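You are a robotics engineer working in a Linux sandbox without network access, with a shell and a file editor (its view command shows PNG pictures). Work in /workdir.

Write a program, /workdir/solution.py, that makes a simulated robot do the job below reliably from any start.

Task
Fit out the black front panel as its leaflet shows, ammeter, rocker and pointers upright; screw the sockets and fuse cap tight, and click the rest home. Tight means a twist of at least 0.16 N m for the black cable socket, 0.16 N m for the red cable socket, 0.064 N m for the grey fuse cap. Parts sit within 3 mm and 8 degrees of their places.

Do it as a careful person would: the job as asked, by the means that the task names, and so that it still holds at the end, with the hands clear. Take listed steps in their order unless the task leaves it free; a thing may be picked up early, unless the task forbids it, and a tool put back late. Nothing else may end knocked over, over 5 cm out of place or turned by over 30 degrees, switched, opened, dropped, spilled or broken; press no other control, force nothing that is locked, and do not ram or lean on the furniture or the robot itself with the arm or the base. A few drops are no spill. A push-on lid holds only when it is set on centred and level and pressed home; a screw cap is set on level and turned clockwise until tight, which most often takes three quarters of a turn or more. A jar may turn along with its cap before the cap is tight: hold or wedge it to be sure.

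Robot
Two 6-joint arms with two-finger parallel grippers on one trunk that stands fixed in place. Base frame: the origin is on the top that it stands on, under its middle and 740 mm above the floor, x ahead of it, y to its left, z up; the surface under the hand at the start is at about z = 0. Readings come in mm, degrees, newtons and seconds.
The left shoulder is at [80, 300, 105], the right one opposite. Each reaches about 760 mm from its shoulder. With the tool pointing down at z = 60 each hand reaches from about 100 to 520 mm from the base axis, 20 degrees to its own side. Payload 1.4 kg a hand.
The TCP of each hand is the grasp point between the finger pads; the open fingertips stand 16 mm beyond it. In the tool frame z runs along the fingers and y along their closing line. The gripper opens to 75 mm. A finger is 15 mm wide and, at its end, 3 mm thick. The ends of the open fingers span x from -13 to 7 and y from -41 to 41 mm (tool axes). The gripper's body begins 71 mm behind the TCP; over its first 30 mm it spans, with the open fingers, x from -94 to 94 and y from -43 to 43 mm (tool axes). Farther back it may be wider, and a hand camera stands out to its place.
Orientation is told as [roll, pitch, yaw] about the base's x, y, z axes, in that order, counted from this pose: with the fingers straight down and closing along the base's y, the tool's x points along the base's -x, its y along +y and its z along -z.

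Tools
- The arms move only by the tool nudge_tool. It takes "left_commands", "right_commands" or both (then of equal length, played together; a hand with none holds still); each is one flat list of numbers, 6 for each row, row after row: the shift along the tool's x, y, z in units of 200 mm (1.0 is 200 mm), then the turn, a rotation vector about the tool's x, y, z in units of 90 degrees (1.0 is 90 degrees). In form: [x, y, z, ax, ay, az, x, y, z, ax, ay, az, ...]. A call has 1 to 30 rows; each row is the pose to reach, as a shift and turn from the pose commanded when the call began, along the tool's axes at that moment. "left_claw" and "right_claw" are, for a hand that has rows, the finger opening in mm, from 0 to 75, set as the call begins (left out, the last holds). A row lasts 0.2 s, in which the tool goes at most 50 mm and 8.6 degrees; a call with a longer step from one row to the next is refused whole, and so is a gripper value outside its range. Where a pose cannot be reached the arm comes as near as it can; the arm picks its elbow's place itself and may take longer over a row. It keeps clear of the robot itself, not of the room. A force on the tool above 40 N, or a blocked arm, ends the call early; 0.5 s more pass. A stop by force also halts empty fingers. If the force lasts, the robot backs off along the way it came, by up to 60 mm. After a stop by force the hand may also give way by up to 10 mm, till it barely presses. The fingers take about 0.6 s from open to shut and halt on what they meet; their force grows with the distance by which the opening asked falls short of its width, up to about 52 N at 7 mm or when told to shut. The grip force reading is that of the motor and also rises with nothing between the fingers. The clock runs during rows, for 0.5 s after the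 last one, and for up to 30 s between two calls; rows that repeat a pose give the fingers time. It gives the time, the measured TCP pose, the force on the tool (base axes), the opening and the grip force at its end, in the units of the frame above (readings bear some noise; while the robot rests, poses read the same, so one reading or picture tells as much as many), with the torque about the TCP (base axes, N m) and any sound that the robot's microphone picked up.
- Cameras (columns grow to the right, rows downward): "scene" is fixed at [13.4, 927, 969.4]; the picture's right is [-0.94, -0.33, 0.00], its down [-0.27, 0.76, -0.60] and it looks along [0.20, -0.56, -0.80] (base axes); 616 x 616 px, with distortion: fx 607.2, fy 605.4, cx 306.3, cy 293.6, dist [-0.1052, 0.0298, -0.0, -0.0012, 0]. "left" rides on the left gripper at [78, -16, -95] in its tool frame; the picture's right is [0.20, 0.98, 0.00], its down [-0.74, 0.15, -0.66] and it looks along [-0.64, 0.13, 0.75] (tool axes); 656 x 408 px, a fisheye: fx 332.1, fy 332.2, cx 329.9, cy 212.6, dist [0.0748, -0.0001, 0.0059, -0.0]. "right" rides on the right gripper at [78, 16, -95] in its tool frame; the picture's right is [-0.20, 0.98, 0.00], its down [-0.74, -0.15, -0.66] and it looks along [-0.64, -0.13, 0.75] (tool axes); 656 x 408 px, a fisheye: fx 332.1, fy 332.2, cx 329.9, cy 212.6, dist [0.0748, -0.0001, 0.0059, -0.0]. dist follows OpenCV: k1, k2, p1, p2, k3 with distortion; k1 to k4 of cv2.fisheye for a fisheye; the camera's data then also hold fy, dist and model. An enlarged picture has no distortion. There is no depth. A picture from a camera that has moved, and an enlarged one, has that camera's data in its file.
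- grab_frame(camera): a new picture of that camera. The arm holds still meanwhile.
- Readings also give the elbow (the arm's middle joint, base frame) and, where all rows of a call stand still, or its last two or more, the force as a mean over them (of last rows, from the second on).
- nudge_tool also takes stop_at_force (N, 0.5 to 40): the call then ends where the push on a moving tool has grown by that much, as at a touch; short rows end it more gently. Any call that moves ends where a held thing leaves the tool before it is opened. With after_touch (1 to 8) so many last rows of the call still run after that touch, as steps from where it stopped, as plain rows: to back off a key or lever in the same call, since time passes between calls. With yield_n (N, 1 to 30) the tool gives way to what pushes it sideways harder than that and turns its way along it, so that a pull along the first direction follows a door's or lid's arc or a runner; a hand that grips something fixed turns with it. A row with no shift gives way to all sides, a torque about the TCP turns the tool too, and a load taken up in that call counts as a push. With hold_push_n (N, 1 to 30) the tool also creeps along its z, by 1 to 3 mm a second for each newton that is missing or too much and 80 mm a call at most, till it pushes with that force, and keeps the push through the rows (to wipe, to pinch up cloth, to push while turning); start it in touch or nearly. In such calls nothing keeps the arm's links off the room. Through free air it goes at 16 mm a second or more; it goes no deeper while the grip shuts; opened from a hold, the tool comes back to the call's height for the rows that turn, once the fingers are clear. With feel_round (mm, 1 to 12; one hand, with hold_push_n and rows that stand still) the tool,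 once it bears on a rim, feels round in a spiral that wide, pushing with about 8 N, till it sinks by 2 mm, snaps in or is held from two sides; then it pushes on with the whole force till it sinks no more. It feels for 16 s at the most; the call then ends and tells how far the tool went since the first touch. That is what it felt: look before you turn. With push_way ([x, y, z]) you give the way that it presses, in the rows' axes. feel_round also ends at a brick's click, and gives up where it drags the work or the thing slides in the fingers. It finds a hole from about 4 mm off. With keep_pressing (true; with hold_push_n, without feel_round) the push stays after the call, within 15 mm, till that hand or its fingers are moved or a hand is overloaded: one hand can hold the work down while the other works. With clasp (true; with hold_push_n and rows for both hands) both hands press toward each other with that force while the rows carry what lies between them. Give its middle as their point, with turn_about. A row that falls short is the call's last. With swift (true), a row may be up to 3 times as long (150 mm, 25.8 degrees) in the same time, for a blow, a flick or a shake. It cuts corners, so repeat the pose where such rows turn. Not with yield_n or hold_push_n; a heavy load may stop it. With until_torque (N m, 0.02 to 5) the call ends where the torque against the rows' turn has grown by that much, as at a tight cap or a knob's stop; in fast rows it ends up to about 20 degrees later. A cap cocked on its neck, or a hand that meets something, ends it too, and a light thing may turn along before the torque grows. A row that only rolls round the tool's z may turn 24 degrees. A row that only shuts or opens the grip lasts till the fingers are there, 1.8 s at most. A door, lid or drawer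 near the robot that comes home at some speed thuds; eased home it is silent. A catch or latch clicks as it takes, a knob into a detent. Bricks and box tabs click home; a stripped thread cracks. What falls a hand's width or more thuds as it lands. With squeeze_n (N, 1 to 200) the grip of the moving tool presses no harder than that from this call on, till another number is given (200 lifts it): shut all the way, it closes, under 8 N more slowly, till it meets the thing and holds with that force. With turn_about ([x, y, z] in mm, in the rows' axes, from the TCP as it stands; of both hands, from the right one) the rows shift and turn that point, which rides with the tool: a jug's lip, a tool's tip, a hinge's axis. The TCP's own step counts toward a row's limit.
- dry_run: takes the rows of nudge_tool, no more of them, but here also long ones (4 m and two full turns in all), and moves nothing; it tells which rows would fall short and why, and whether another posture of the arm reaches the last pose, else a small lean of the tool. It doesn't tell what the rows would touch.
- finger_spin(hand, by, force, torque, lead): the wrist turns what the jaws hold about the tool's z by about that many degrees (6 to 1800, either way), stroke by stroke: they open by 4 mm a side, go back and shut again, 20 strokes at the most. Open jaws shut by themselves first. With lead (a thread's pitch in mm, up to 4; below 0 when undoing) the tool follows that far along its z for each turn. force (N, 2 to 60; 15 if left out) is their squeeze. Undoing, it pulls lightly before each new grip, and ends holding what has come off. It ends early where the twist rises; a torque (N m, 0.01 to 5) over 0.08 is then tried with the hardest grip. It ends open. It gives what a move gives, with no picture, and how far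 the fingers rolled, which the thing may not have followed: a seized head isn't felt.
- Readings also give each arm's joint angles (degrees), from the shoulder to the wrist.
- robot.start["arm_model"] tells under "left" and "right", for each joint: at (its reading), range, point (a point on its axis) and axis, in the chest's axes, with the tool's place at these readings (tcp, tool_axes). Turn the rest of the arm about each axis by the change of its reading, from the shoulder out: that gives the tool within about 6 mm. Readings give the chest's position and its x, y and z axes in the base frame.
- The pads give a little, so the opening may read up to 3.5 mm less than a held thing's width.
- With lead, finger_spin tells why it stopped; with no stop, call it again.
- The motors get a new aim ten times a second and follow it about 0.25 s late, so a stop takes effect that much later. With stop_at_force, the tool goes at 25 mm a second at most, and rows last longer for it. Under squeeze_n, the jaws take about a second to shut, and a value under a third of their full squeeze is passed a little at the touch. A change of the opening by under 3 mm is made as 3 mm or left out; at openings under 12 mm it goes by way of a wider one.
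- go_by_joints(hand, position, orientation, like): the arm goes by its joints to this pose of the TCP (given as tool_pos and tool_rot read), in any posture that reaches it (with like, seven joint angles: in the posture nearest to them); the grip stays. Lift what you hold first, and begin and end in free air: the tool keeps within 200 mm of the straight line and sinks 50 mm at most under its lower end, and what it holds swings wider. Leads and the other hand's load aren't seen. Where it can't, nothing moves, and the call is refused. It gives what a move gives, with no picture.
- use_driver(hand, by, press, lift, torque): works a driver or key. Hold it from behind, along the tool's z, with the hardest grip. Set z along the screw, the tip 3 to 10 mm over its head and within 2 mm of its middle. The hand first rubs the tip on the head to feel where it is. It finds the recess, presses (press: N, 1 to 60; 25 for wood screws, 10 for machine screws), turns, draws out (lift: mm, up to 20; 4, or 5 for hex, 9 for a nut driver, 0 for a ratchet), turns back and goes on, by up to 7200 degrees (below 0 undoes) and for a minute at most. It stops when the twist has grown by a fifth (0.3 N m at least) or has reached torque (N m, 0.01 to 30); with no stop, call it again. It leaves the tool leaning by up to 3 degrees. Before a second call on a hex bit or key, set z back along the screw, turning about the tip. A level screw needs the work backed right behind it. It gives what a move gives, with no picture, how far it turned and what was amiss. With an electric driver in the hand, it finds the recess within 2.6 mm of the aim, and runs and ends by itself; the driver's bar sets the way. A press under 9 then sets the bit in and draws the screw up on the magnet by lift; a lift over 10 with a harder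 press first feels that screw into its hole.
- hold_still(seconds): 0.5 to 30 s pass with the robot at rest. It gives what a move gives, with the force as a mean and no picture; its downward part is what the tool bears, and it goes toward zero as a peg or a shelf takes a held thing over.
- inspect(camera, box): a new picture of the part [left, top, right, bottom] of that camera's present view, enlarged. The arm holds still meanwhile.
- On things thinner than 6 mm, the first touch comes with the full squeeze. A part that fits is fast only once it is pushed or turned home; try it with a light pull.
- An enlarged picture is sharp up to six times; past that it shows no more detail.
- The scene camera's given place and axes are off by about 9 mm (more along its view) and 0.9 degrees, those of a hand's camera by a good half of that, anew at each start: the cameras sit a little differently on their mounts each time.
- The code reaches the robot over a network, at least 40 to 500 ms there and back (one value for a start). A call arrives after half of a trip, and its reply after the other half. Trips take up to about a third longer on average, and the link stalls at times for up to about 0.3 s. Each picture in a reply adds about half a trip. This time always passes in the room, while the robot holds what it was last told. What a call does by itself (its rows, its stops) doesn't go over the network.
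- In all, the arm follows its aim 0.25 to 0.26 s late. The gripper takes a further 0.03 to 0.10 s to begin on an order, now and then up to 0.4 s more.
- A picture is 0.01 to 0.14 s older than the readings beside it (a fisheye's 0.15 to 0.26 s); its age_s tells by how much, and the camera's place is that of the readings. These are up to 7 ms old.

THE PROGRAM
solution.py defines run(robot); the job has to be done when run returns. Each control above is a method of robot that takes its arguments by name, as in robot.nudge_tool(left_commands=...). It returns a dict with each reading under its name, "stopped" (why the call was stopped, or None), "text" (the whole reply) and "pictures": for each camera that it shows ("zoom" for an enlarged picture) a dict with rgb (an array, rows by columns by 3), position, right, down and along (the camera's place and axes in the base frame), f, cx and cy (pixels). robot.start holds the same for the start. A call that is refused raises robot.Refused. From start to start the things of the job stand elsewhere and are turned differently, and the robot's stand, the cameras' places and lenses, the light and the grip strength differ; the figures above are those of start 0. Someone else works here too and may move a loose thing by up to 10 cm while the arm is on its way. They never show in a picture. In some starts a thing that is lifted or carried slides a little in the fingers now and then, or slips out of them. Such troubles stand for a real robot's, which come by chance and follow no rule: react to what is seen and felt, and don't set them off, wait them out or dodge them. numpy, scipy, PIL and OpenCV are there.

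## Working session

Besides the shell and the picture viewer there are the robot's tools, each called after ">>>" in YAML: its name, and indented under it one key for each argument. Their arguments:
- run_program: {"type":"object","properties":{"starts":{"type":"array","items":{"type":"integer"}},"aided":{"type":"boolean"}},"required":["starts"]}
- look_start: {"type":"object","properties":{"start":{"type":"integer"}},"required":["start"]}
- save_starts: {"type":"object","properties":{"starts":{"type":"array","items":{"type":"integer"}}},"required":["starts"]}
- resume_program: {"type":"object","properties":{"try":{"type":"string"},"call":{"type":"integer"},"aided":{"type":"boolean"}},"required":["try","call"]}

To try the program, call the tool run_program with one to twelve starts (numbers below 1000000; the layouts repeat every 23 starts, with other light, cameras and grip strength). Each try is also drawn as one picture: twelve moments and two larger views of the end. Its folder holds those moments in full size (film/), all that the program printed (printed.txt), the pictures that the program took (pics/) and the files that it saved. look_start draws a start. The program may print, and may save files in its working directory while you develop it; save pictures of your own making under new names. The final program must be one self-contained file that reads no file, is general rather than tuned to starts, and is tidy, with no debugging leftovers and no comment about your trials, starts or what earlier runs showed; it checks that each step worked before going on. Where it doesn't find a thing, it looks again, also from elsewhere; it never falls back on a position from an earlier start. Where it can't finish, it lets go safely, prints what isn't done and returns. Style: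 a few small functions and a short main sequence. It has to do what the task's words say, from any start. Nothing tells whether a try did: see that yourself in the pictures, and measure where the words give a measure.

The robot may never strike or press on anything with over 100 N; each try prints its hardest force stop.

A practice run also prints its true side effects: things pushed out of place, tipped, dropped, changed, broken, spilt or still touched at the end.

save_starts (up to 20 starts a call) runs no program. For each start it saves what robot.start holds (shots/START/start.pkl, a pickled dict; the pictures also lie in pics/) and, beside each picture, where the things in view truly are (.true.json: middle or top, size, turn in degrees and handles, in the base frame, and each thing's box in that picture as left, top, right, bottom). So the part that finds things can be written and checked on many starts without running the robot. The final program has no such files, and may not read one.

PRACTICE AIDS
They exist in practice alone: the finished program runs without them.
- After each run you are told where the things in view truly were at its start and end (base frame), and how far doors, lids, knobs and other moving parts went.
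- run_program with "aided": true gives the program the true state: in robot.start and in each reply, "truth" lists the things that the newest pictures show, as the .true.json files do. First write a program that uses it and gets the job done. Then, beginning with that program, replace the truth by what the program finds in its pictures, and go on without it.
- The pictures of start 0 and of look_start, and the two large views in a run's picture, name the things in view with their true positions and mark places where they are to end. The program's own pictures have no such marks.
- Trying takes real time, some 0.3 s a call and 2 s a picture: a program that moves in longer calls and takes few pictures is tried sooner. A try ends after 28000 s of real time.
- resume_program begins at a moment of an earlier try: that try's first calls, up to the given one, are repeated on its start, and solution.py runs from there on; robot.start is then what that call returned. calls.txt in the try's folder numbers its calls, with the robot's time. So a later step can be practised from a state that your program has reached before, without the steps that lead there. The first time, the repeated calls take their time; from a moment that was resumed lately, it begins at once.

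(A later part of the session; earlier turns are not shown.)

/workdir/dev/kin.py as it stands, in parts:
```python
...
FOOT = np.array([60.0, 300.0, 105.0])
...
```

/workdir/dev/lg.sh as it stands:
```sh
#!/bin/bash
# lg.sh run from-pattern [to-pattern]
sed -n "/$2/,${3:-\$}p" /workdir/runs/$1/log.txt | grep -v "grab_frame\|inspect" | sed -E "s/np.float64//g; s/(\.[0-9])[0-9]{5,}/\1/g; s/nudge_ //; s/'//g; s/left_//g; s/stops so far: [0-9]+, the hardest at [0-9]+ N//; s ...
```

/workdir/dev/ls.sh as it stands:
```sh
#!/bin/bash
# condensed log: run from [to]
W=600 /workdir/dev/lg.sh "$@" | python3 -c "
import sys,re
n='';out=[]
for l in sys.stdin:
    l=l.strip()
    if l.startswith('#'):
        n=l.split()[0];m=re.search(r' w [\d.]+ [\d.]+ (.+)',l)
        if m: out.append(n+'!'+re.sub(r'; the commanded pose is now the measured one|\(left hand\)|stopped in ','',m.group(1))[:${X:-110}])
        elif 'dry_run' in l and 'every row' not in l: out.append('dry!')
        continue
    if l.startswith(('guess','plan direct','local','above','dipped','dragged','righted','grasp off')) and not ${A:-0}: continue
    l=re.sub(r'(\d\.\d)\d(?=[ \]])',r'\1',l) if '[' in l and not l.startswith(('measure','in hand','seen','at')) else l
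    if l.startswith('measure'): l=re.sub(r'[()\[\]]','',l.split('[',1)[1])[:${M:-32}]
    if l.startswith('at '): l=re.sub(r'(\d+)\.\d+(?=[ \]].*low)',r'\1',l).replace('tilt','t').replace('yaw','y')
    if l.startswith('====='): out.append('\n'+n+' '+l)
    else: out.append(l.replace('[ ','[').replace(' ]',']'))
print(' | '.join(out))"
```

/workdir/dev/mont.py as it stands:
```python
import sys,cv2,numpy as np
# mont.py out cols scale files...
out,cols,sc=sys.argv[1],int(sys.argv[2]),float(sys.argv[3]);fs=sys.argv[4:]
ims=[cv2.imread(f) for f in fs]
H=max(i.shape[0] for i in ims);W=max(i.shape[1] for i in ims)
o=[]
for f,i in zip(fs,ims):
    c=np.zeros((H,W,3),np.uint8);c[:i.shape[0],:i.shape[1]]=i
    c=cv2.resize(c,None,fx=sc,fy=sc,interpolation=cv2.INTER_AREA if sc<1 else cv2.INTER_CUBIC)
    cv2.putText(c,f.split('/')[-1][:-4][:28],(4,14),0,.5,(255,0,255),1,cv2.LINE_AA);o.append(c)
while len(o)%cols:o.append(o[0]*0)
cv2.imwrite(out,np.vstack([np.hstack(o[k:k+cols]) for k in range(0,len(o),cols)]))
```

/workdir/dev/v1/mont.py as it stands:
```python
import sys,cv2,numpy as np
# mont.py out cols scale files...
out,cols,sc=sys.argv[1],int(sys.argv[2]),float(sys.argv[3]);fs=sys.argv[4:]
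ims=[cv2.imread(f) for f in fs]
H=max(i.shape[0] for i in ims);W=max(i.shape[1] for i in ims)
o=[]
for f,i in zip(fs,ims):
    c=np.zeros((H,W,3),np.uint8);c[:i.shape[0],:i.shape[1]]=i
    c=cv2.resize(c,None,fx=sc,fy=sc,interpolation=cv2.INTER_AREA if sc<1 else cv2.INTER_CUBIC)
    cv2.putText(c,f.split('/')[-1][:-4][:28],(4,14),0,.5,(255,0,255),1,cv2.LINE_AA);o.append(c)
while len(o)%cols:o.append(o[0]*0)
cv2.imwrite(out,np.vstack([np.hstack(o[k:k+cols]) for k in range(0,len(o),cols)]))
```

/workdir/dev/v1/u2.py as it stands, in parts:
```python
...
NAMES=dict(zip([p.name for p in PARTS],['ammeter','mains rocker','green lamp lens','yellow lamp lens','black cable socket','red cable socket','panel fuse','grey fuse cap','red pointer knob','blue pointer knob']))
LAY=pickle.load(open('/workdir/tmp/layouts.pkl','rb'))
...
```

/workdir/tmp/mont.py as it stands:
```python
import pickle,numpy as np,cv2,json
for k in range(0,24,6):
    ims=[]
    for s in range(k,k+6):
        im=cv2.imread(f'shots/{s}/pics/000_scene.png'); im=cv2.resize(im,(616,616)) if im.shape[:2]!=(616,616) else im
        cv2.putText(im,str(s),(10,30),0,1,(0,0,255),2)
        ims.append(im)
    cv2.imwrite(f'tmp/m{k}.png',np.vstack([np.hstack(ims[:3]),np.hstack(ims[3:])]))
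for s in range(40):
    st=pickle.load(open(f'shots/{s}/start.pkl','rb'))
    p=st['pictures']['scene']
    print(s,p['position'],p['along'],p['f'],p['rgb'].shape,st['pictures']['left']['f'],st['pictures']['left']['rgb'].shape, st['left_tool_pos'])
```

```bash
cd /workdir; cat > dev/ins.sh <<'E'
#!/bin/bash
for r in "$@"; do echo "## $r"; grep -v "grab_frame\|inspect" runs/$r/log.txt | python3 -c "
import sys,re
o=''
for l in sys.stdin:
    l=re.sub(r'^\[ *\d+\] ','',l.strip()); v=[float(x) for x in re.findall(r'-?\d+\.?\d*',l.split('[')[-1])] if '[' in l else []
    k=l.split(' ')[0]
    if k=='=====': o+='\n'+l[6:]+': '
    if k=='above': o+='\n   '+l.split()[1]+' '
    if k in('above','dipped','dragged','righted','wiggled','sunk'): o+=f'{k[:2]}({v[0]:.1f} {v[1]:.1f} {v[2]:.1f}'+(f' r{v[3]:.0f},{v[4]:.0f},{v[5]:.1f}' if k in('righted','sunk') else '')+') '
    if k=='shoved': o+=f'sh{l.split()[1]}({v[2]:.1f}) '
    if k=='seen': o+=l
    if k=='MISHAP': o+=l[:70]
    if 'heard' in l: o+=re.search('heard: \w+',l)[0]+' '
print(o)"; done
E
chmod +x dev/ins.sh; dev/ins.sh 021_start{0,1,3,7} 2>&1 | grep -v Warn
```

```text
## 021_start0

ammeter: 
   45 ab(3.1 4.3 9.2) di(1.9 1.9 0.6) dr(-2.9 -3.0 -2.3) ri(-3.3 -2.3 -5.2 r0,1,-0.1) wi(-3.1 -2.2 -7.5) su(-0.4 0.2 -20.1 r1,-0,-0.1) 
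   45 ab(3.8 2.8 11.3) di(2.2 3.0 0.8) dr(-2.9 -2.7 -2.9) ri(-3.5 -2.3 -6.1 r1,1,-0.1) wi(-3.2 -2.0 -8.7) su(-0.9 0.2 -20.1 r0,-0,-0.1) 
   45 ab(3.6 3.4 10.2) di(-1.2 1.1 -1.8) dr(-3.0 -2.1 -3.7) ri(-3.4 -2.1 -6.7 r-0,1,-0.1) wi(-3.4 -1.6 -8.3) su(-1.1 1.1 -20.2 r0,0,-0.2) 
   45 ab(3.2 3.4 9.8) di(0.8 3.1 0.9) dr(-3.0 -2.5 -2.6) ri(-3.5 -1.9 -5.8 r0,1,-0.0) wi(-2.9 -2.2 -7.4) su(-0.8 1.5 -20.1 r0,0,-0.3) sh12(1.8) sh18(2.5) heard: snap sh24(4.0) seen [-0.61  0.08  1.17  0.23  0.16  0.11] 0.69
fuse: 
   30 ab(1.9 0.5 8.6) di(-0.9 -1.1 -1.3) dr(-2.2 -1.4 -1.5) ri(-2.2 -3.0 -3.9 r-0,0,-0.0) wi(-2.4 -2.4 -5.7) su(0.0 -0.4 -24.1 r0,-0,-0.3) 
   30 ab(1.6 1.2 9.9) di(-1.1 -1.1 -1.7) dr(-1.9 -1.2 -2.0) ri(-2.5 -3.2 -5.8 r-1,-0,-0.1) wi(-2.4 -2.8 -6.8) su(-0.6 -0.7 -23.7 r-0,-1,-0.8) 
   30 ab(1.4 0.8 10.6) di(-1.1 -0.8 -3.5) dr(-2.0 -1.6 -3.8) ri(-2.7 -3.3 -6.9 r-1,0,-0.3) wi(-2.7 -2.8 -8.3) su(-0.2 -1.4 -23.4 r-0,-0,-0.4) 
   30 ab(0.8 0.7 10.0) di(0.6 -0.7 0.3) dr(-1.8 -2.0 -2.4) ri(-2.5 -3.3 -6.5 r-1,0,-0.1) wi(-2.5 -3.0 -8.3) su(-0.3 -2.0 -22.9 r-0,-0,-0.3) sh12(1.1) sh18(1.2) sh24(1.9) sh30(4.0) seen [ 0.01  0.48  1.23  1.25 -0.09  0.04] 0.46
rocker: 
   45 ab(3.6 3.4 9.7) di(-0.4 2.8 -1.5) dr(-2.8 -0.5 -2.0) ri(-2.7 -1.0 -5.1 r1,0,0.1) wi(-2.4 -0.2 -7.9) su(-0.3 1.3 -17.3 r1,-0,0.0) 
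   45 ab(3.2 3.5 10.1) di(-0.2 3.8 -0.3) dr(-2.8 -1.2 -1.5) ri(-3.2 -1.4 -4.4 r-0,1,0.5) wi(-2.6 -0.8 -8.0) su(-0.8 1.6 -16.5 r0,0,-0.2) 
   45 ab(2.8 4.2 9.6) di(0.1 3.3 0.7) dr(-2.6 -2.2 -1.1) ri(-2.7 -1.9 -5.0 r1,1,0.4) wi(-2.6 -1.0 -7.5) su(0.1 0.7 -16.0 r0,-0,-0.2) 
   45 ab(3.7 3.1 10.7) di(0.7 4.5 0.8) dr(-3.0 -2.0 -0.7) ri(-3.0 -1.0 -5.1 r0,1,0.7) wi(-3.0 -0.8 -7.5) su(-0.5 0.9 -15.6 r0,0,0.1) sh12(1.2) sh18(1.2) sh24(1.8) sh30(6.0) seen [-0.33  0.74 -0.6  -1.06 -0.21  0.2 ] 0.44
## 021_start1

ammeter: 
   45 ab(2.9 2.9 9.6) di(2.5 3.6 1.1) dr(-3.3 -2.9 -0.6) ri(-3.4 -1.9 -3.9 r-0,1,0.1) wi(-2.6 -2.0 -5.9) su(-0.2 0.1 -19.7 r-0,0,-0.4) 
   45 ab(3.4 3.4 9.0) di(2.4 2.7 1.1) dr(-3.4 -2.8 -0.6) ri(-3.6 -2.4 -3.9 r0,0,-0.1) wi(-2.7 -2.6 -5.9) su(-0.7 0.1 -19.7 r0,-0,-0.1) 
   45 ab(2.8 2.7 11.1) di(1.8 2.0 1.1) dr(-3.2 -2.8 -0.9) ri(-3.5 -2.0 -4.3 r0,1,-0.0) wi(-2.8 -2.1 -6.8) su(-0.2 -0.6 -19.9 r-0,-0,-0.3) 
   45 ab(3.0 4.0 9.6) di(3.0 2.7 0.9) dr(-3.3 -2.9 -2.1) ri(-3.1 -2.8 -4.9 r-0,1,-0.1) wi(-2.5 -2.8 -7.8) su(-0.5 -1.1 -19.8 r-0,-0,-0.0) sh12(1.6) sh18(2.5) heard: snap sh24(4.2) seen [-0.84  0.15  1.79 -0.01  0.01  0.37] 0.64
fuse: 
   330 ab(1.4 -1.6 8.8) di(-1.0 -2.4 -1.2) dr(-2.4 0.1 -1.3) ri(-2.6 0.6 -5.1 r-0,0,0.3) wi(-2.1 0.4 -6.9) su(-0.1 -0.1 -25.8 r-0,-0,-0.2) 
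   330 ab(2.1 0.6 10.5) di(-0.8 -2.0 -0.9) dr(-2.2 0.2 -1.3) ri(-2.8 0.7 -7.2 r-0,0,0.0) wi(-2.6 0.5 -8.5) su(-0.4 -0.1 -25.3 r-0,-0,-0.2) 
   330 ab(0.9 -1.0 9.5) di(0.3 -2.5 -0.9) dr(-2.4 1.5 -1.2) ri(-3.1 0.8 -5.3 r0,1,0.3) wi(-2.8 1.0 -6.2) su(-0.8 0.2 -24.9 r0,0,-0.3) 
   330 ab(2.4 -1.0 8.9) di(-0.3 -2.0 -1.0) dr(-2.7 1.3 -1.2) ri(-3.1 0.8 -5.4 r-0,0,-0.2) wi(-3.1 0.6 -6.2) su(-0.9 -0.5 -24.4 r-0,-0,-0.3) sh12(0.8) sh18(1.0) sh24(1.0) sh30(3.3) seen [ 0.98  0.27  1.57 -0.02 -1.79 -0.05] 0.42
rocker: 
## 021_start3

ammeter: 
   45 ab(3.8 2.9 8.8) di(2.6 1.9 1.2) dr(-2.7 -1.9 -2.7) ri(-2.7 -2.3 -5.6 r0,1,0.2) wi(-2.3 -1.9 -8.6) su(0.5 0.2 -19.5 r1,-0,0.1) 
   45 ab(3.8 3.1 8.8) di(-0.4 1.3 -2.1) dr(-2.2 -1.8 -4.0) ri(-2.7 -1.9 -5.8 r0,1,0.2) wi(-2.1 -1.6 -6.8) su(0.1 0.5 -19.4 r1,-0,-0.1) 
   45 ab(2.5 3.1 9.6) di(0.6 3.2 0.6) dr(-2.5 -1.9 -1.4) ri(-2.7 -2.1 -4.4 r0,1,0.3) wi(-2.4 -1.5 -6.3) su(0.4 0.7 -19.5 r0,-0,0.1) 
   45 ab(3.0 3.1 9.8) di(0.4 2.7 0.1) dr(-2.4 -2.0 -2.5) ri(-2.6 -2.2 -5.1 r0,1,0.2) wi(-2.4 -1.3 -7.2) su(-0.0 1.1 -19.2 r0,1,-0.1) sh12(3.3) sh18(3.4) sh24(5.0) sh30(6.1) seen [-0.03  1.1   2.05  0.1  -0.16  0.53] 0.59
fuse: 
rocker: 
   45 ab(2.9 2.5 9.3) di(0.5 3.9 -1.2) dr(-2.9 -1.4 -2.1) ri(-2.9 -1.6 -4.8 r1,0,-0.5) wi(-2.6 -1.1 -8.0) su(-0.2 0.3 -16.3 r1,0,-0.3) 
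   45 ab(3.7 2.4 9.9) di(-0.7 4.3 -0.9) dr(-3.1 -1.5 -1.9) ri(-3.0 -1.9 -4.7 r0,0,-0.3) wi(-2.6 -1.4 -9.0) su(-0.9 1.5 -15.9 r0,-0,-0.3) 
   45 ab(2.8 2.9 10.4) di(0.2 3.4 -0.9) dr(-3.0 -1.8 -1.7) ri(-3.0 -1.9 -4.5 r1,1,-0.3) wi(-2.7 -0.7 -7.4) su(-0.5 0.3 -16.1 r0,0,-0.2) 
   45 ab(2.7 3.8 9.6) di(0.2 4.0 -0.8) dr(-2.8 -1.7 -1.9) ri(-2.8 -1.7 -4.8 r1,1,-0.5) wi(-2.7 -0.7 -7.7) su(-0.6 0.3 -15.8 r0,-0,-0.4) sh12(1.6) sh18(1.8) sh24(3.0) sh30(6.5) seen [-1.05  1.72 -1.72 -0.06  1.89 -0.34] 0.47
## 021_start7

ammeter: 
   45 ab(3.2 3.9 9.3) di(0.0 2.5 0.6) dr(-2.8 -3.2 -2.8) ri(-2.9 -3.2 -5.7 r0,0,-0.2) wi(-2.9 -2.6 -8.2) su(-0.6 0.1 -19.8 r0,-0,-0.2) 
   45 ab(4.4 3.7 9.7) di(-0.2 2.0 0.7) dr(-3.0 -3.2 -2.2) ri(-3.0 -3.4 -5.1 r0,1,-0.2) wi(-2.8 -2.7 -7.0) su(-0.8 0.8 -20.0 r0,-0,-0.1) 
   45 ab(2.5 2.9 10.2) di(3.0 3.0 0.7) dr(-2.9 -3.0 -2.8) ri(-2.8 -3.1 -5.8 r-0,1,-0.2) wi(-2.7 -2.1 -7.6) su(-0.8 2.0 -19.8 r0,0,-0.3) 
   45 ab(4.0 3.0 10.3) di(1.3 2.7 0.8) dr(-2.9 -3.0 -3.7) ri(-3.1 -2.5 -6.7 r-0,1,-0.1) wi(-2.7 -2.3 -9.8) su(-0.4 0.9 -19.7 r-0,0,-0.3) sh12(1.1) sh18(0.9) sh24(0.7) sh30(5.9) seen [0.4  0.34 2.74 0.2  0.15 0.03] 0.65
fuse: 
   330 ab(1.8 -0.6 9.5) di(-1.3 0.2 0.3) dr(-2.6 -0.0 0.2) ri(-3.8 1.5 -5.7 r0,1,-0.6) wi(-3.3 1.2 -7.8) su(-1.0 0.2 -23.6 r-0,0,-0.3) 
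   330 ab(1.4 -1.1 9.8) di(-0.8 0.6 -0.1) dr(-2.3 1.4 -2.6) ri(-3.8 2.3 -6.7 r-0,1,-0.2) wi(-3.0 2.0 -8.9) su(-1.2 1.6 -22.9 r-0,0,-0.1) 
   330 ab(1.8 -0.7 10.5) di(-1.7 1.0 -1.9) dr(-2.5 1.5 -2.2) ri(-4.2 2.2 -7.0 r-0,1,-0.1) wi(-3.5 2.0 -8.1) su(-1.5 1.7 -22.7 r-0,0,-0.6) 
   330 ab(1.5 -1.1 10.0) di(-0.8 -0.3 1.0) dr(-2.2 1.3 -3.3) ri(-4.3 2.0 -7.3 r0,1,-0.1) wi(-4.1 2.2 -8.8) su(-1.8 0.8 -22.1 r0,0,-0.2) sh12(0.3) sh18(0.5) sh24(0.6) sh30(5.4) seen [-1.5   1.4   1.73  0.64  1.2  -0.08] 0.46
rocker: 
```

```bash
cd /workdir; dev/ins.sh 021_start{2,4,8,15} 2>&1 | grep -v Warn | sed -E 's/ab\([^)]*\) //; s/wi\([^)]*\) //'; for r in 5 6 15; do dev/ls.sh 019_start$r '===== fuse$' '/===== fuse cap/' | grep -o "sunk.*" | cut -c1-700; done
```

```text
## 021_start2

ammeter: 
fuse: 
   150 di(1.1 -0.7 -0.5) dr(2.4 -2.1 -0.7) ri(3.6 -3.8 -1.6 r-1,0,0.3) su(-6.3 -5.5 -3.3 r-1,4,-0.3) 
   150 di(0.7 -0.0 -2.7) dr(1.6 -0.6 -3.8) ri(2.2 -1.9 -6.5 r0,0,0.2) su(0.8 -0.3 -23.6 r0,0,-0.5) 
   150 di(1.0 0.2 -0.5) dr(1.9 -0.9 -1.2) ri(2.0 -2.6 -6.0 r-0,-0,0.0) su(0.5 -0.5 -23.2 r-0,-0,-0.4) 
   150 di(0.6 -0.4 -2.0) dr(1.3 -1.8 -3.1) ri(2.2 -2.8 -6.3 r-0,0,0.3) su(-0.0 -0.5 -23.0 r0,0,-0.2) sh12(1.2) sh18(2.0) sh24(3.7) sh30(6.2) seen [ 0.05 -0.19  4.65 -0.51  0.8  -0.06] 0.3
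rocker: 
   45 di(-0.7 4.3 -1.8) dr(-3.0 -0.6 -2.6) ri(-3.6 -0.6 -5.8 r1,1,0.1) su(-0.3 1.6 -18.8 r1,0,-0.4) 
   45 di(-0.7 3.4 -2.1) dr(-3.2 -0.4 -2.5) ri(-3.6 -0.7 -5.5 r1,1,0.2) su(-0.8 1.8 -18.7 r1,0,0.1) 
   45 di(-0.4 3.3 -2.7) dr(-3.3 -0.2 -3.7) ri(-3.6 -0.4 -6.1 r1,1,0.0) su(-0.3 1.6 -18.8 r0,0,0.2) 
   45 di(-0.7 4.4 -2.0) dr(-3.3 -0.2 -2.6) ri(-3.4 -0.5 -5.2 r1,0,-0.0) su(-0.1 1.6 -18.8 r1,0,-0.1) sh12(1.8) sh18(2.6) sh24(3.3) sh30(7.0) seen [-0.18  1.18 -1.36  0.73  0.37 -0.99] 0.5
## 021_start4

ammeter: 
   45 di(2.5 4.7 0.4) dr(-2.6 -2.8 -2.0) ri(-3.0 -2.7 -5.3 r0,1,-0.1) su(-0.4 0.9 -20.2 r0,0,-0.2) 
   45 di(0.5 4.0 0.4) dr(-3.0 -3.0 -1.4) ri(-3.1 -2.6 -4.6 r0,0,-0.0) su(-1.1 0.8 -20.5 r0,-0,-0.3) 
   45 di(1.2 4.1 0.2) dr(-3.1 -2.9 -2.4) ri(-3.2 -2.8 -5.3 r0,1,-0.1) su(-0.9 0.5 -20.4 r0,0,-0.3) 
   45 di(2.6 4.0 0.5) dr(-2.7 -2.8 -1.8) ri(-2.9 -2.6 -5.2 r1,0,0.0) su(-0.5 0.5 -20.3 r1,-0,0.2) sh12(1.9) heard: snap sh18(4.1) seen [-0.72 -0.08  1.16  0.08  0.08  1.33] 0.64
fuse: 
   210 di(-2.2 2.8 0.1) dr(0.4 4.2 0.3) ri(-0.1 4.0 -0.4 r0,1,-0.7) su(6.9 -5.5 -3.6 r-3,-2,-0.7) 
   30 di(-0.6 3.9 0.5) dr(-2.5 1.5 0.3) ri(-1.8 1.7 -0.7 r0,-0,0.0) su(0.1 -0.4 -21.8 r-0,-0,0.1) 
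   30 di(0.2 4.5 0.4) dr(-2.8 1.9 0.2) ri(-4.2 1.3 -0.6 r0,0,-0.1) su(1.9 -5.5 -3.6 r-3,-1,-0.4) 
   30 di(0.3 3.6 0.4) dr(-2.0 1.9 -0.1) ri(-2.1 1.2 -0.7 r1,0,-0.3) su(-0.0 -0.6 -21.7 r-0,-0,-0.3) sh12(0.3) sh18(1.6) sh24(4.1) sh30(3.6) seen [-0.08  0.04  0.31 -0.23 -0.7  -0.14] 0.45
rocker: 
   315 di(2.7 -1.9 0.5) dr(-3.0 3.4 -2.5) ri(-3.5 3.8 -4.3 r1,1,0.1) su(-0.6 2.2 -19.0 r0,0,-0.6) 
   315 di(0.3 -2.6 -1.8) dr(-3.2 3.6 -3.3) ri(-3.6 3.8 -5.5 r0,1,0.1) su(-0.7 1.5 -18.9 r0,0,-0.3) 
   315 di(1.2 -2.0 -1.6) dr(-3.0 3.3 -3.1) ri(-3.5 3.7 -6.2 r1,1,0.4) su(-0.1 0.8 -18.6 r1,0,-0.3) 
   315 di(1.1 -2.5 -1.4) dr(-3.1 3.4 -3.7) ri(-3.4 3.9 -5.8 r0,0,0.1) su(-0.3 1.4 -18.9 r0,0,-0.4) sh12(1.2) sh18(2.4) sh24(2.7) sh30(6.8) seen [ 0.04  1.89  0.38  1.54 -0.06 -1.36] 0.49
## 021_start8

ammeter: 
   45 di(0.6 4.2 -0.2) dr(-4.3 -2.3 -2.2) ri(-4.1 -2.1 -5.2 r1,1,-0.1) su(-1.7 0.6 -21.2 r0,0,-0.3) 
   45 di(1.1 3.9 -0.7) dr(-4.0 -2.3 -4.3) ri(-4.3 -2.3 -7.6 r0,1,-0.1) su(-1.5 -0.1 -21.2 r0,0,-0.2) 
   45 di(0.3 3.6 -0.5) dr(-4.1 -2.1 -2.5) ri(-4.2 -2.2 -5.8 r0,1,-0.2) su(-1.6 0.2 -21.3 r0,0,-0.3) 
   45 di(0.8 4.9 -0.3) dr(-4.5 -2.4 -1.6) ri(-4.3 -2.2 -4.8 r0,1,-0.1) su(-1.6 0.3 -21.2 r0,0,-0.0) sh12(2.0) sh18(3.2) heard: snap sh24(5.4) seen [-1.37  0.09  0.03  0.21  0.29  1.17] 0.63
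fuse: 
   300 di(-0.8 3.0 -2.1) dr(-2.4 5.2 -2.1) ri(-2.3 6.7 -3.0 r1,-0,0.3) su(-0.7 5.5 -3.8 r-1,-1,0.7) 
   300 di(-0.6 3.0 -1.5) dr(-1.5 5.0 -1.8) ri(-1.8 7.0 -2.8 r1,-0,0.6) su(-0.7 5.6 -3.6 r-1,-1,0.5) 
   300 di(-0.6 3.3 -1.4) dr(-1.8 5.3 -1.6) ri(-1.6 7.8 -2.2 r1,0,0.6) su(-0.8 6.1 -3.4 r-1,-1,0.3) 
   300 di(-0.7 1.9 -1.0) dr(-1.9 3.2 -1.3) ri(-1.2 5.1 -2.1 r0,-0,-0.1) su(-0.7 3.5 -3.1 r-1,-1,0.1) sh12(0.9) sh18(1.3) sh24(2.0) sh30(5.3) seen [-0.88  0.35 -2.92 -0.76 -0.45  0.03] 0.13
rocker: 
   315 di(-0.3 -0.5 -1.3) dr(-2.7 3.3 -3.6) ri(-3.5 3.7 -4.6 r0,0,0.3) su(-0.8 1.9 -18.2 r0,-0,-0.5) 
   315 di(0.2 -1.4 -1.1) dr(-2.9 3.2 -3.8) ri(-3.5 3.7 -5.9 r1,1,-0.0) su(-0.6 1.2 -18.3 r0,-0,-0.4) 
   315 di(1.7 -2.0 -1.3) dr(-3.0 3.1 -4.7) ri(-3.6 3.8 -6.8 r1,1,0.2) su(-0.9 1.0 -18.5 r1,-0,-0.8) 
   315 di(0.1 -1.8 -1.4) dr(-2.9 3.2 -3.0) ri(-3.4 3.9 -5.5 r0,1,0.3) su(-0.5 0.8 -18.4 r0,0,-0.5) sh12(1.6) sh18(2.4) sh24(2.5) sh30(7.0) seen [-0.21  0.89 -0.09  0.14 -0.51 -1.16] 0.41
## 021_start15

ammeter: 
   315 di(1.4 -4.2 0.9) dr(-3.1 3.2 -0.4) ri(-3.1 3.1 -3.7 r0,0,0.3) su(-0.0 -0.3 -20.1 r0,-0,-0.1) 
   315 di(0.2 -4.0 0.7) dr(-3.0 3.1 -0.1) ri(-3.2 2.8 -3.6 r-0,0,0.4) su(-0.4 0.1 -20.1 r-0,-0,-0.2) 
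   315 di(1.4 -3.9 0.6) dr(-3.1 3.1 -0.4) ri(-3.1 3.1 -4.1 r-0,-0,0.3) su(-0.0 -0.0 -20.0 r-0,-0,-0.5) 
   315 di(1.8 -4.1 0.4) dr(-3.1 3.1 -1.1) ri(-3.3 3.2 -4.6 r0,0,0.4) su(-0.1 -0.1 -20.3 r-0,-0,-0.5) sh12(2.3) sh18(3.3) heard: snap sh24(5.3) seen [-0.12  0.94  1.38 -0.13  0.25 -1.34] 0.57
fuse: 
   300 di(1.2 0.0 -2.5) dr(-0.3 1.7 -3.1) ri(0.4 2.4 -5.5 r0,-0,0.1) su(1.0 -0.1 -25.3 r-0,-0,-0.1) 
   300 di(1.7 -0.5 -1.8) dr(-0.1 1.7 -2.7) ri(0.4 2.7 -5.2 r-0,-0,-0.0) su(1.0 0.0 -24.6 r0,-0,-0.2) 
   300 di(1.5 -0.5 -1.9) dr(-0.5 1.9 -2.9) ri(0.2 2.6 -5.9 r0,-0,0.1) su(1.2 -0.1 -24.4 r-0,-0,-0.5) 
   300 di(1.4 -0.1 -1.8) dr(-0.1 2.1 -2.7) ri(0.2 2.7 -5.6 r0,-0,-0.1) su(0.9 0.2 -24.5 r-0,-0,-0.3) sh12(1.0) sh18(1.3) sh24(1.9) sh30(3.4) seen [ 0.5  -1.23  0.93 -1.79  0.16 -0.12] 0.53
rocker: heard: thud 
sunk 30 [0.4 -0.7 -24.3 0.1 -0.6 -0.1] | seen [0.86 0.9 -0.42 2.09 -0.14 -0.04] 0.27 | touch [-0.3 -0.5 -5.6 0.1 -0.2 0.1] | #326!row 8 : the force on the tool changed by as much as was asked; the commanded pose now lies on the rows line as | pressed [2.7 0.2 -6.5 -0.3 -2.6 0.3] | seen [1.06 1.02 0.29 1.89 -0.84 -0.05] 0.26 | 
sunk 330 [0.6 0.2 -25.1 -0.0 -0.3 -0.2] | seen [-0.32 0.29 1.39 0.32 -0.04 0.15] 0.25 | touch [1.1 0.3 -5.8 0.3 -0.2 -0.0] | #418!/ row 6 : the force on the tool changed by as much as was asked; the commanded pose now lies on the rows line  | pressed [2.9 1.6 -6.2 1.7 -1.2 0.1] | seen [0.13 -0.18 2.48 -0.55 -0.53 -0.07] 0.26 | 
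```

```bash
cd /workdir; X=90 dev/ls.sh 021_start15 '===== rocker' | cut -c1-2600; X=90 dev/ls.sh 021_start2 '===== ammeter' '/===== fuse/' | cut -c1-1800; X=90 dev/ls.sh 021_start3 '===== fuse' '/===== rocker/' | cut -c1-900;  X=90 dev/ls.sh 021_start7 '===== rocker' | cut -c1-1900
```

```text
 ===== rocker | rocker 0.49 fuse cap 0.18 red kn | at [291 -105 12] low 0.42 t 0.15 y 103.44 0.39 | plan 36.1 5.0 80 1 (array([157.6 484.4 9.4]) (0.1)) | rocker 0.52 fuse cap 0.15 red kn | at [289 -105 11] low -0.14 t 0.14 y 100.98 0.49 | plan 35.2 4.1 80 1 (array([156.2 476.0 9.4]) (0.1)) | in hand [-0.48 -0.95 0.49 -1.97 -0.03 -0.11] 0.55 | down off [-0.0 -0.8 -0.1 0.0 0.1 -0.3] | rocker 0.37 fuse cap 0.19 red kn | at [141 483 11] low -0.65 t 0.15 y -114.93 0.61 | plan 19.4 5.4 80 1 (array([171.2 642.3 0.]) (1.0)) | rocker 0.38 fuse cap 0.12 black  | at [140 482 12] low 0.5 t 0.11 y -114.62 0.57 | plan 19.7 5.6 80 1 (array([171.2 642.3 0.]) (1.0)) | in hand [0.19 1.9 0.41 1.96 0.4 -0.99] 0.83 | down off [0.4 -0.4 -4.3 -0.0 0.0 -0.1] | #316!heard: thud | rocker 0.07 fuse cap 0.05 black  |  |  |  | red socket 0.16 rocker 0.11 red  | red socket 0.16 rocker 0.11 red  | rocker 0.1 fuse cap 0.06 black s

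 ===== ammeter | ammeter 0.45 fuse cap 0.13 yello | at [450 665 20] low 2.58 t 1.0 y -63.22 0.63 | plan 13.6 4.6 23 1 (array([180.  92.1 0.]) (1.0)) | ammeter 0.45 fuse cap 0.14 rocke | at [449 664 20] low 2.6 t 1.0 y -63.25 0.71 | plan 13.6 4.6 22 1 (array([180.  92.1 0.]) (1.0)) | in hand [-1.06 0.66 2.41 1.35 0.35 0.09] 0.23 | down off [0.2 0.8 2.2 0.3 -0.0 -0.0] | ammeter 0.62 fuse cap 0.08 rocke | at [178 91 19] low 2.02 t 1.0 y 119.2 0.72 |  | ammeter 0.63 fuse cap 0.11 rocke | at [177 91 19] low 2.12 t 1.0 y 119.21 0.72 |  | ammeter 0.62 fuse cap 0.12 rocke | at [177 91 19] low 1.57 t 1.0 y 119.07 0.72 |  | ammeter 0.61 fuse cap 0.12 rocke | at [177 91 19] low 2.13 t 1.0 y 119.15 0.76 |  | 
#111 ===== fuse

 ===== fuse | fuse 0.35 rocker 0.23 fuse cap 0 | at [328 247 4] low -0.04 t 0.0 y 0.43 0.11 |  | yellow lens 0.38 fuse cap 0.24 f | black socket 0.56 fuse cap 0.24  | fuse 0.37 rocker 0.23 fuse cap 0 | at [326 246 5.] low -0.02 t 0.0 y -0.01 0.09 |  | fuse 0.26 yellow lens 0.09 rocke | at [552 -57 4] low -0.33 t 0.01 y 90.56 0.4 | fuse 0.25 yellow lens 0.1 rocker | fuse 0.22 fuse cap 0.14 rocker 0 | fuse 0.22 rocker 0.06 fuse cap 0 | fuse 0.27 rocker 0.21 fuse cap 0 | at [328 246 5.] low -0.04 t 0.0 y 1.09 0.11 |  | fuse 0.25 yellow lens 0.1 rocker | at [552 -57 4] low -0.35 t 0.01 y 90.55 0.38 | 
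#152 ===== rocker

 ===== rocker | rocker 0.44 fuse cap 0.22 yellow | at [487 213 12] low 0.38 t 0.13 y 12.97 0.42 | plan 65.8 34.3 7 1 (array([219.5 178.3 9.4]) (0.1)) | rocker 0.44 yellow lens 0.2 fuse | at [487 213 10] low -0.93 t 0.11 y 11.26 0.46 | plan 65.9 34.4 8 1 (array([219.5 178.3 9.4]) (0.1)) | in hand [0.84 -0.03 -0.91 0.67 -0.81 1.72] 0.17 | down off [-0.0 -0.4 0.5 0.0 -0.0 0.3] | rocker 0.55 fuse cap 0.13 black  | at [210 165 11] low -0.59 t 0.12 y -59.32 0.43 | plan 20.5 6.5 80 1 (array([134.1 528.2 0.]) (1.0)) |  | rocker 0.57 fuse cap 0.14 black  | at [210 164 11] low -0.58 t 0.12 y -59.24 0.4 | plan 20.5 6.5 80 1 (array([134.1 528.2 0.]) (1.0)) |  | rocker 0.57 fuse cap 0.14 black  | at [210 164 11] low -0.8 t 0.12 y -59.49 0.43 | plan 20.5 6.5 80 1 (array([134.1 528.2 0.]) (1.0)) |  | rocker 0.56 fuse cap 0.14 black  | at [210 165 11] low -0.62 t 0.12 y -59.53 0.41 | plan 20.5 6.5 80 1 (array([134.1 528.2 0.]) (1.0)) | 
```

```bash
cd /workdir; ls runs/021_start2/s0*; python3 dev/mont.py tmp/m.png 4 0.9 $(ls runs/021_start2/s0*ammeter* | head -4); python3 - <<'E'
exec(open('/workdir/dev/u2.py').read())
for k in range(23):
    L=LAY[k]; far=[(n[:9],np.round(t['centre'][:2]).astype(int).tolist()) for n,t in L.items() if n in NAMES.values() and (norm(np.array(t['centre'][:2])-FOOT[:2])>490 or t['centre'][0]>500)]
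    lf=[np.round(t['centre'][:2]).astype(int).tolist() for n,t in L.items() if 'leaflet' in n]
    print(k,far,lf)
E
```

```text
runs/021_start2/s033_ammeter.png
runs/021_start2/s035_ammeter.png
runs/021_start2/s040_ammeter.png
runs/021_start2/s049_ammeter.png
runs/021_start2/s069_ammeter.png
runs/021_start2/s089_ammeter.png
0 [('black cab', [409, 738])] [[568, 458], [579, -125]]
1 [] [[529, -175], [525, 500]]
2 [('ammeter', [459, 660]), ('yellow la', [557, 190])] [[629, -175]]
3 [('panel fus', [580, 112])] [[618, 372], [629, -175]]
4 [('panel fus', [508, 76]), ('green lam', [572, 80]), ('black cab', [445, 615])] [[629, -225]]
5 [] [[620, 352], [629, -225]]
6 [('grey fuse', [396, 657]), ('red point', [442, 662])] [[629, -175]]
7 [] [[629, -175]]
8 [('red cable', [595, 26]), ('blue poin', [503, 13])] [[629, -275]]
9 [] [[579, 465], [579, -125]]
10 [('green lam', [588, 80])] [[619, 348], [629, -275]]
11 [('ammeter', [406, 647]), ('mains roc', [521, 185]), ('grey fuse', [498, 662])] [[629, 465]]
12 [('ammeter', [455, 608]), ('mains roc', [508, 102])] [[629, -175]]
13 [] [[629, -175]]
14 [('black cab', [466, 671])] [[629, -175]]
15 [] [[558, 298], [579, -325]]
16 [('black cab', [377, 707])] [[579, -125]]
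17 [('green lam', [522, 114])] [[629, -175]]
18 [('mains roc', [508, 27]), ('green lam', [502, 147])] [[629, -225]]
19 [('yellow la', [485, 566])] [[629, -175]]
20 [('ammeter', [449, 603]), ('mains roc', [523, 108])] [[609, 374], [629, -175]]
21 [] [[579, -325]]
22 [('mains roc', [526, 123]), ('grey fuse', [389, 718])] [[629, -125]]
```

View /workdir/tmp/m.png

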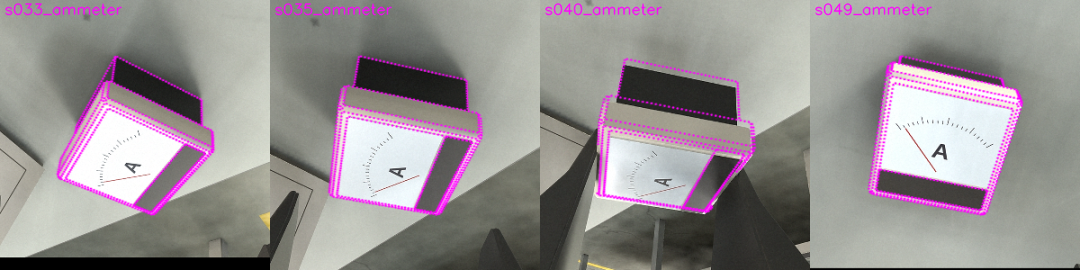

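```bash
cd /workdir; python3 - <<'E'
exec(open('/workdir/dev/u2.py').read())
P=[]
for k in range(23):
    L=LAY[k]; pan=np.array(L['drive leaflet']['centre'][:2])+(-254,575)
    lf=L.get('panel leaflet'); 
    if lf: print(k,pan.round(),(np.array(lf['centre'][:2])-pan).round(),end=' | ')
    P+=[(*(np.array(t['centre'][:2])-pan),k) for n,t in L.items() if n in NAMES.values()]
P=np.array(P);print();print(P.min(0),P.max(0));print(LAY[0]['panel leaflet'],LAY[0]['drive leaflet'])
print(P[P[:,0]>100].round().astype(int).tolist())
print({n:(np.array(t['centre'][:2])-pan).round().tolist() for n,t in L.items() if n not in NAMES.values()})
E
```

```text
0 [325. 450.] [243.   8.] | 1 [275. 400.] [250. 100.] | 3 [375. 400.] [243. -28.] | 5 [375. 350.] [245.   2.] | 9 [325. 450.] [254.  15.] | 10 [375. 300.] [244.  48.] | Traceback (most recent call last):
  File "<stdin>", line 4, in <module>
KeyError: 'drive leaflet'
```

```bash
cd /workdir; python3 - <<'E'
exec(open('/workdir/dev/u2.py').read())
P=[];PAN={}
for k in range(23):
    L=LAY[k]; pan=np.array(L['drive leaflet']['centre'][:2])+(-254,575) if 'drive leaflet' in L else np.array(L['worn drive roller']['centre'][:2])+(-85,405) if 'worn drive roller' in L else np.array(L['red scrap tray']['centre'][:2])+(25,790)
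    lf=L.get('panel leaflet'); PAN[k]=pan
    print(k,pan.round(),(np.array(lf['centre'][:2])-pan).round() if lf else '',end=' | ')
    P+=[(*(np.array(t['centre'][:2])-pan),k) for n,t in L.items() if n in NAMES.values()]
pickle.dump(PAN,open('tmp/pan.pkl','wb'))
P=np.array(P);print();print(P.min(0),P.max(0));print(LAY[0]['panel leaflet'],LAY[0]['drive leaflet'])
print(P[P[:,0]>100].round().astype(int).tolist())
print({n:(np.array(t['centre'][:2])-pan).round().tolist() for n,t in L.items() if n not in NAMES.values()})
E
```

```text
0 [325. 450.] [243.   8.] | 1 [275. 400.] [250. 100.] | 2 [375. 400.]  | 3 [375. 400.] [243. -28.] | 4 [375. 350.]  | 5 [375. 350.] [245.   2.] | 6 [375. 400.]  | 7 [375. 400.]  | 8 [375. 300.]  | 9 [325. 450.] [254.  15.] | 10 [375. 300.] [244.  48.] | 11 [375. 450.] [254.  15.] | 12 [375. 400.]  | 13 [375. 400.]  | 14 [375. 400.]  | 15 [325. 250.] [233.  48.] | 16 [325. 450.]  | 17 [375. 400.]  | 18 [375. 350.]  | 19 [375. 400.]  | 20 [375. 400.] [234. -26.] | 21 [325. 250.]  | 22 [375. 450.]  | 
[-284. -355.    0.] [220. 298.  22.]
{'name': 'panel leaflet', 'centre': [568.0, 458.0, 133.0], 'size': [420.0, 193.0, 265.0], 'yaw': -93.0, 'tilt': 0, 'foot_top_z': [0.0, 265.0], 'box': [151, 165, 661, 566]} {'name': 'drive leaflet', 'centre': [579.0, -125.0, 133.0], 'size': [420.0, 193.0, 265.0], 'yaw': -90.0, 'tilt': 0, 'foot_top_z': [0.0, 265.0], 'box': [-84, 98, 177, 577]}
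[[129, -318, 0], [101, -167, 0], [122, -245, 1], [182, -210, 2], [205, -288, 3], [105, -152, 3], [133, -274, 4], [197, -270, 4], [220, -274, 8], [128, -287, 8], [164, -263, 9], [213, -220, 10], [146, -265, 11], [123, 212, 11], [111, -221, 11], [112, 124, 12], [133, -298, 12], [116, -234, 12], [125, -289, 14], [122, -236, 15], [104, -188, 16], [108, 140, 16], [147, -286, 17], [103, -122, 18], [133, -323, 18], [127, -203, 18], [118, -253, 18], [103, -189, 19], [110, 166, 19], [148, -292, 20], [112, -194, 21], [102, -145, 21], [105, -127, 22], [151, -327, 22]]
{'red scrap tray': [-25.0, -790.0], 'red guard knob': [-105.0, -685.0], 'clear roller guard': [-110.0, -565.0], 'drive leaflet': [254.0, -575.0], 'yellow roller knob': [15.0, -405.0], 'worn drive roller': [85.0, -405.0]}
```

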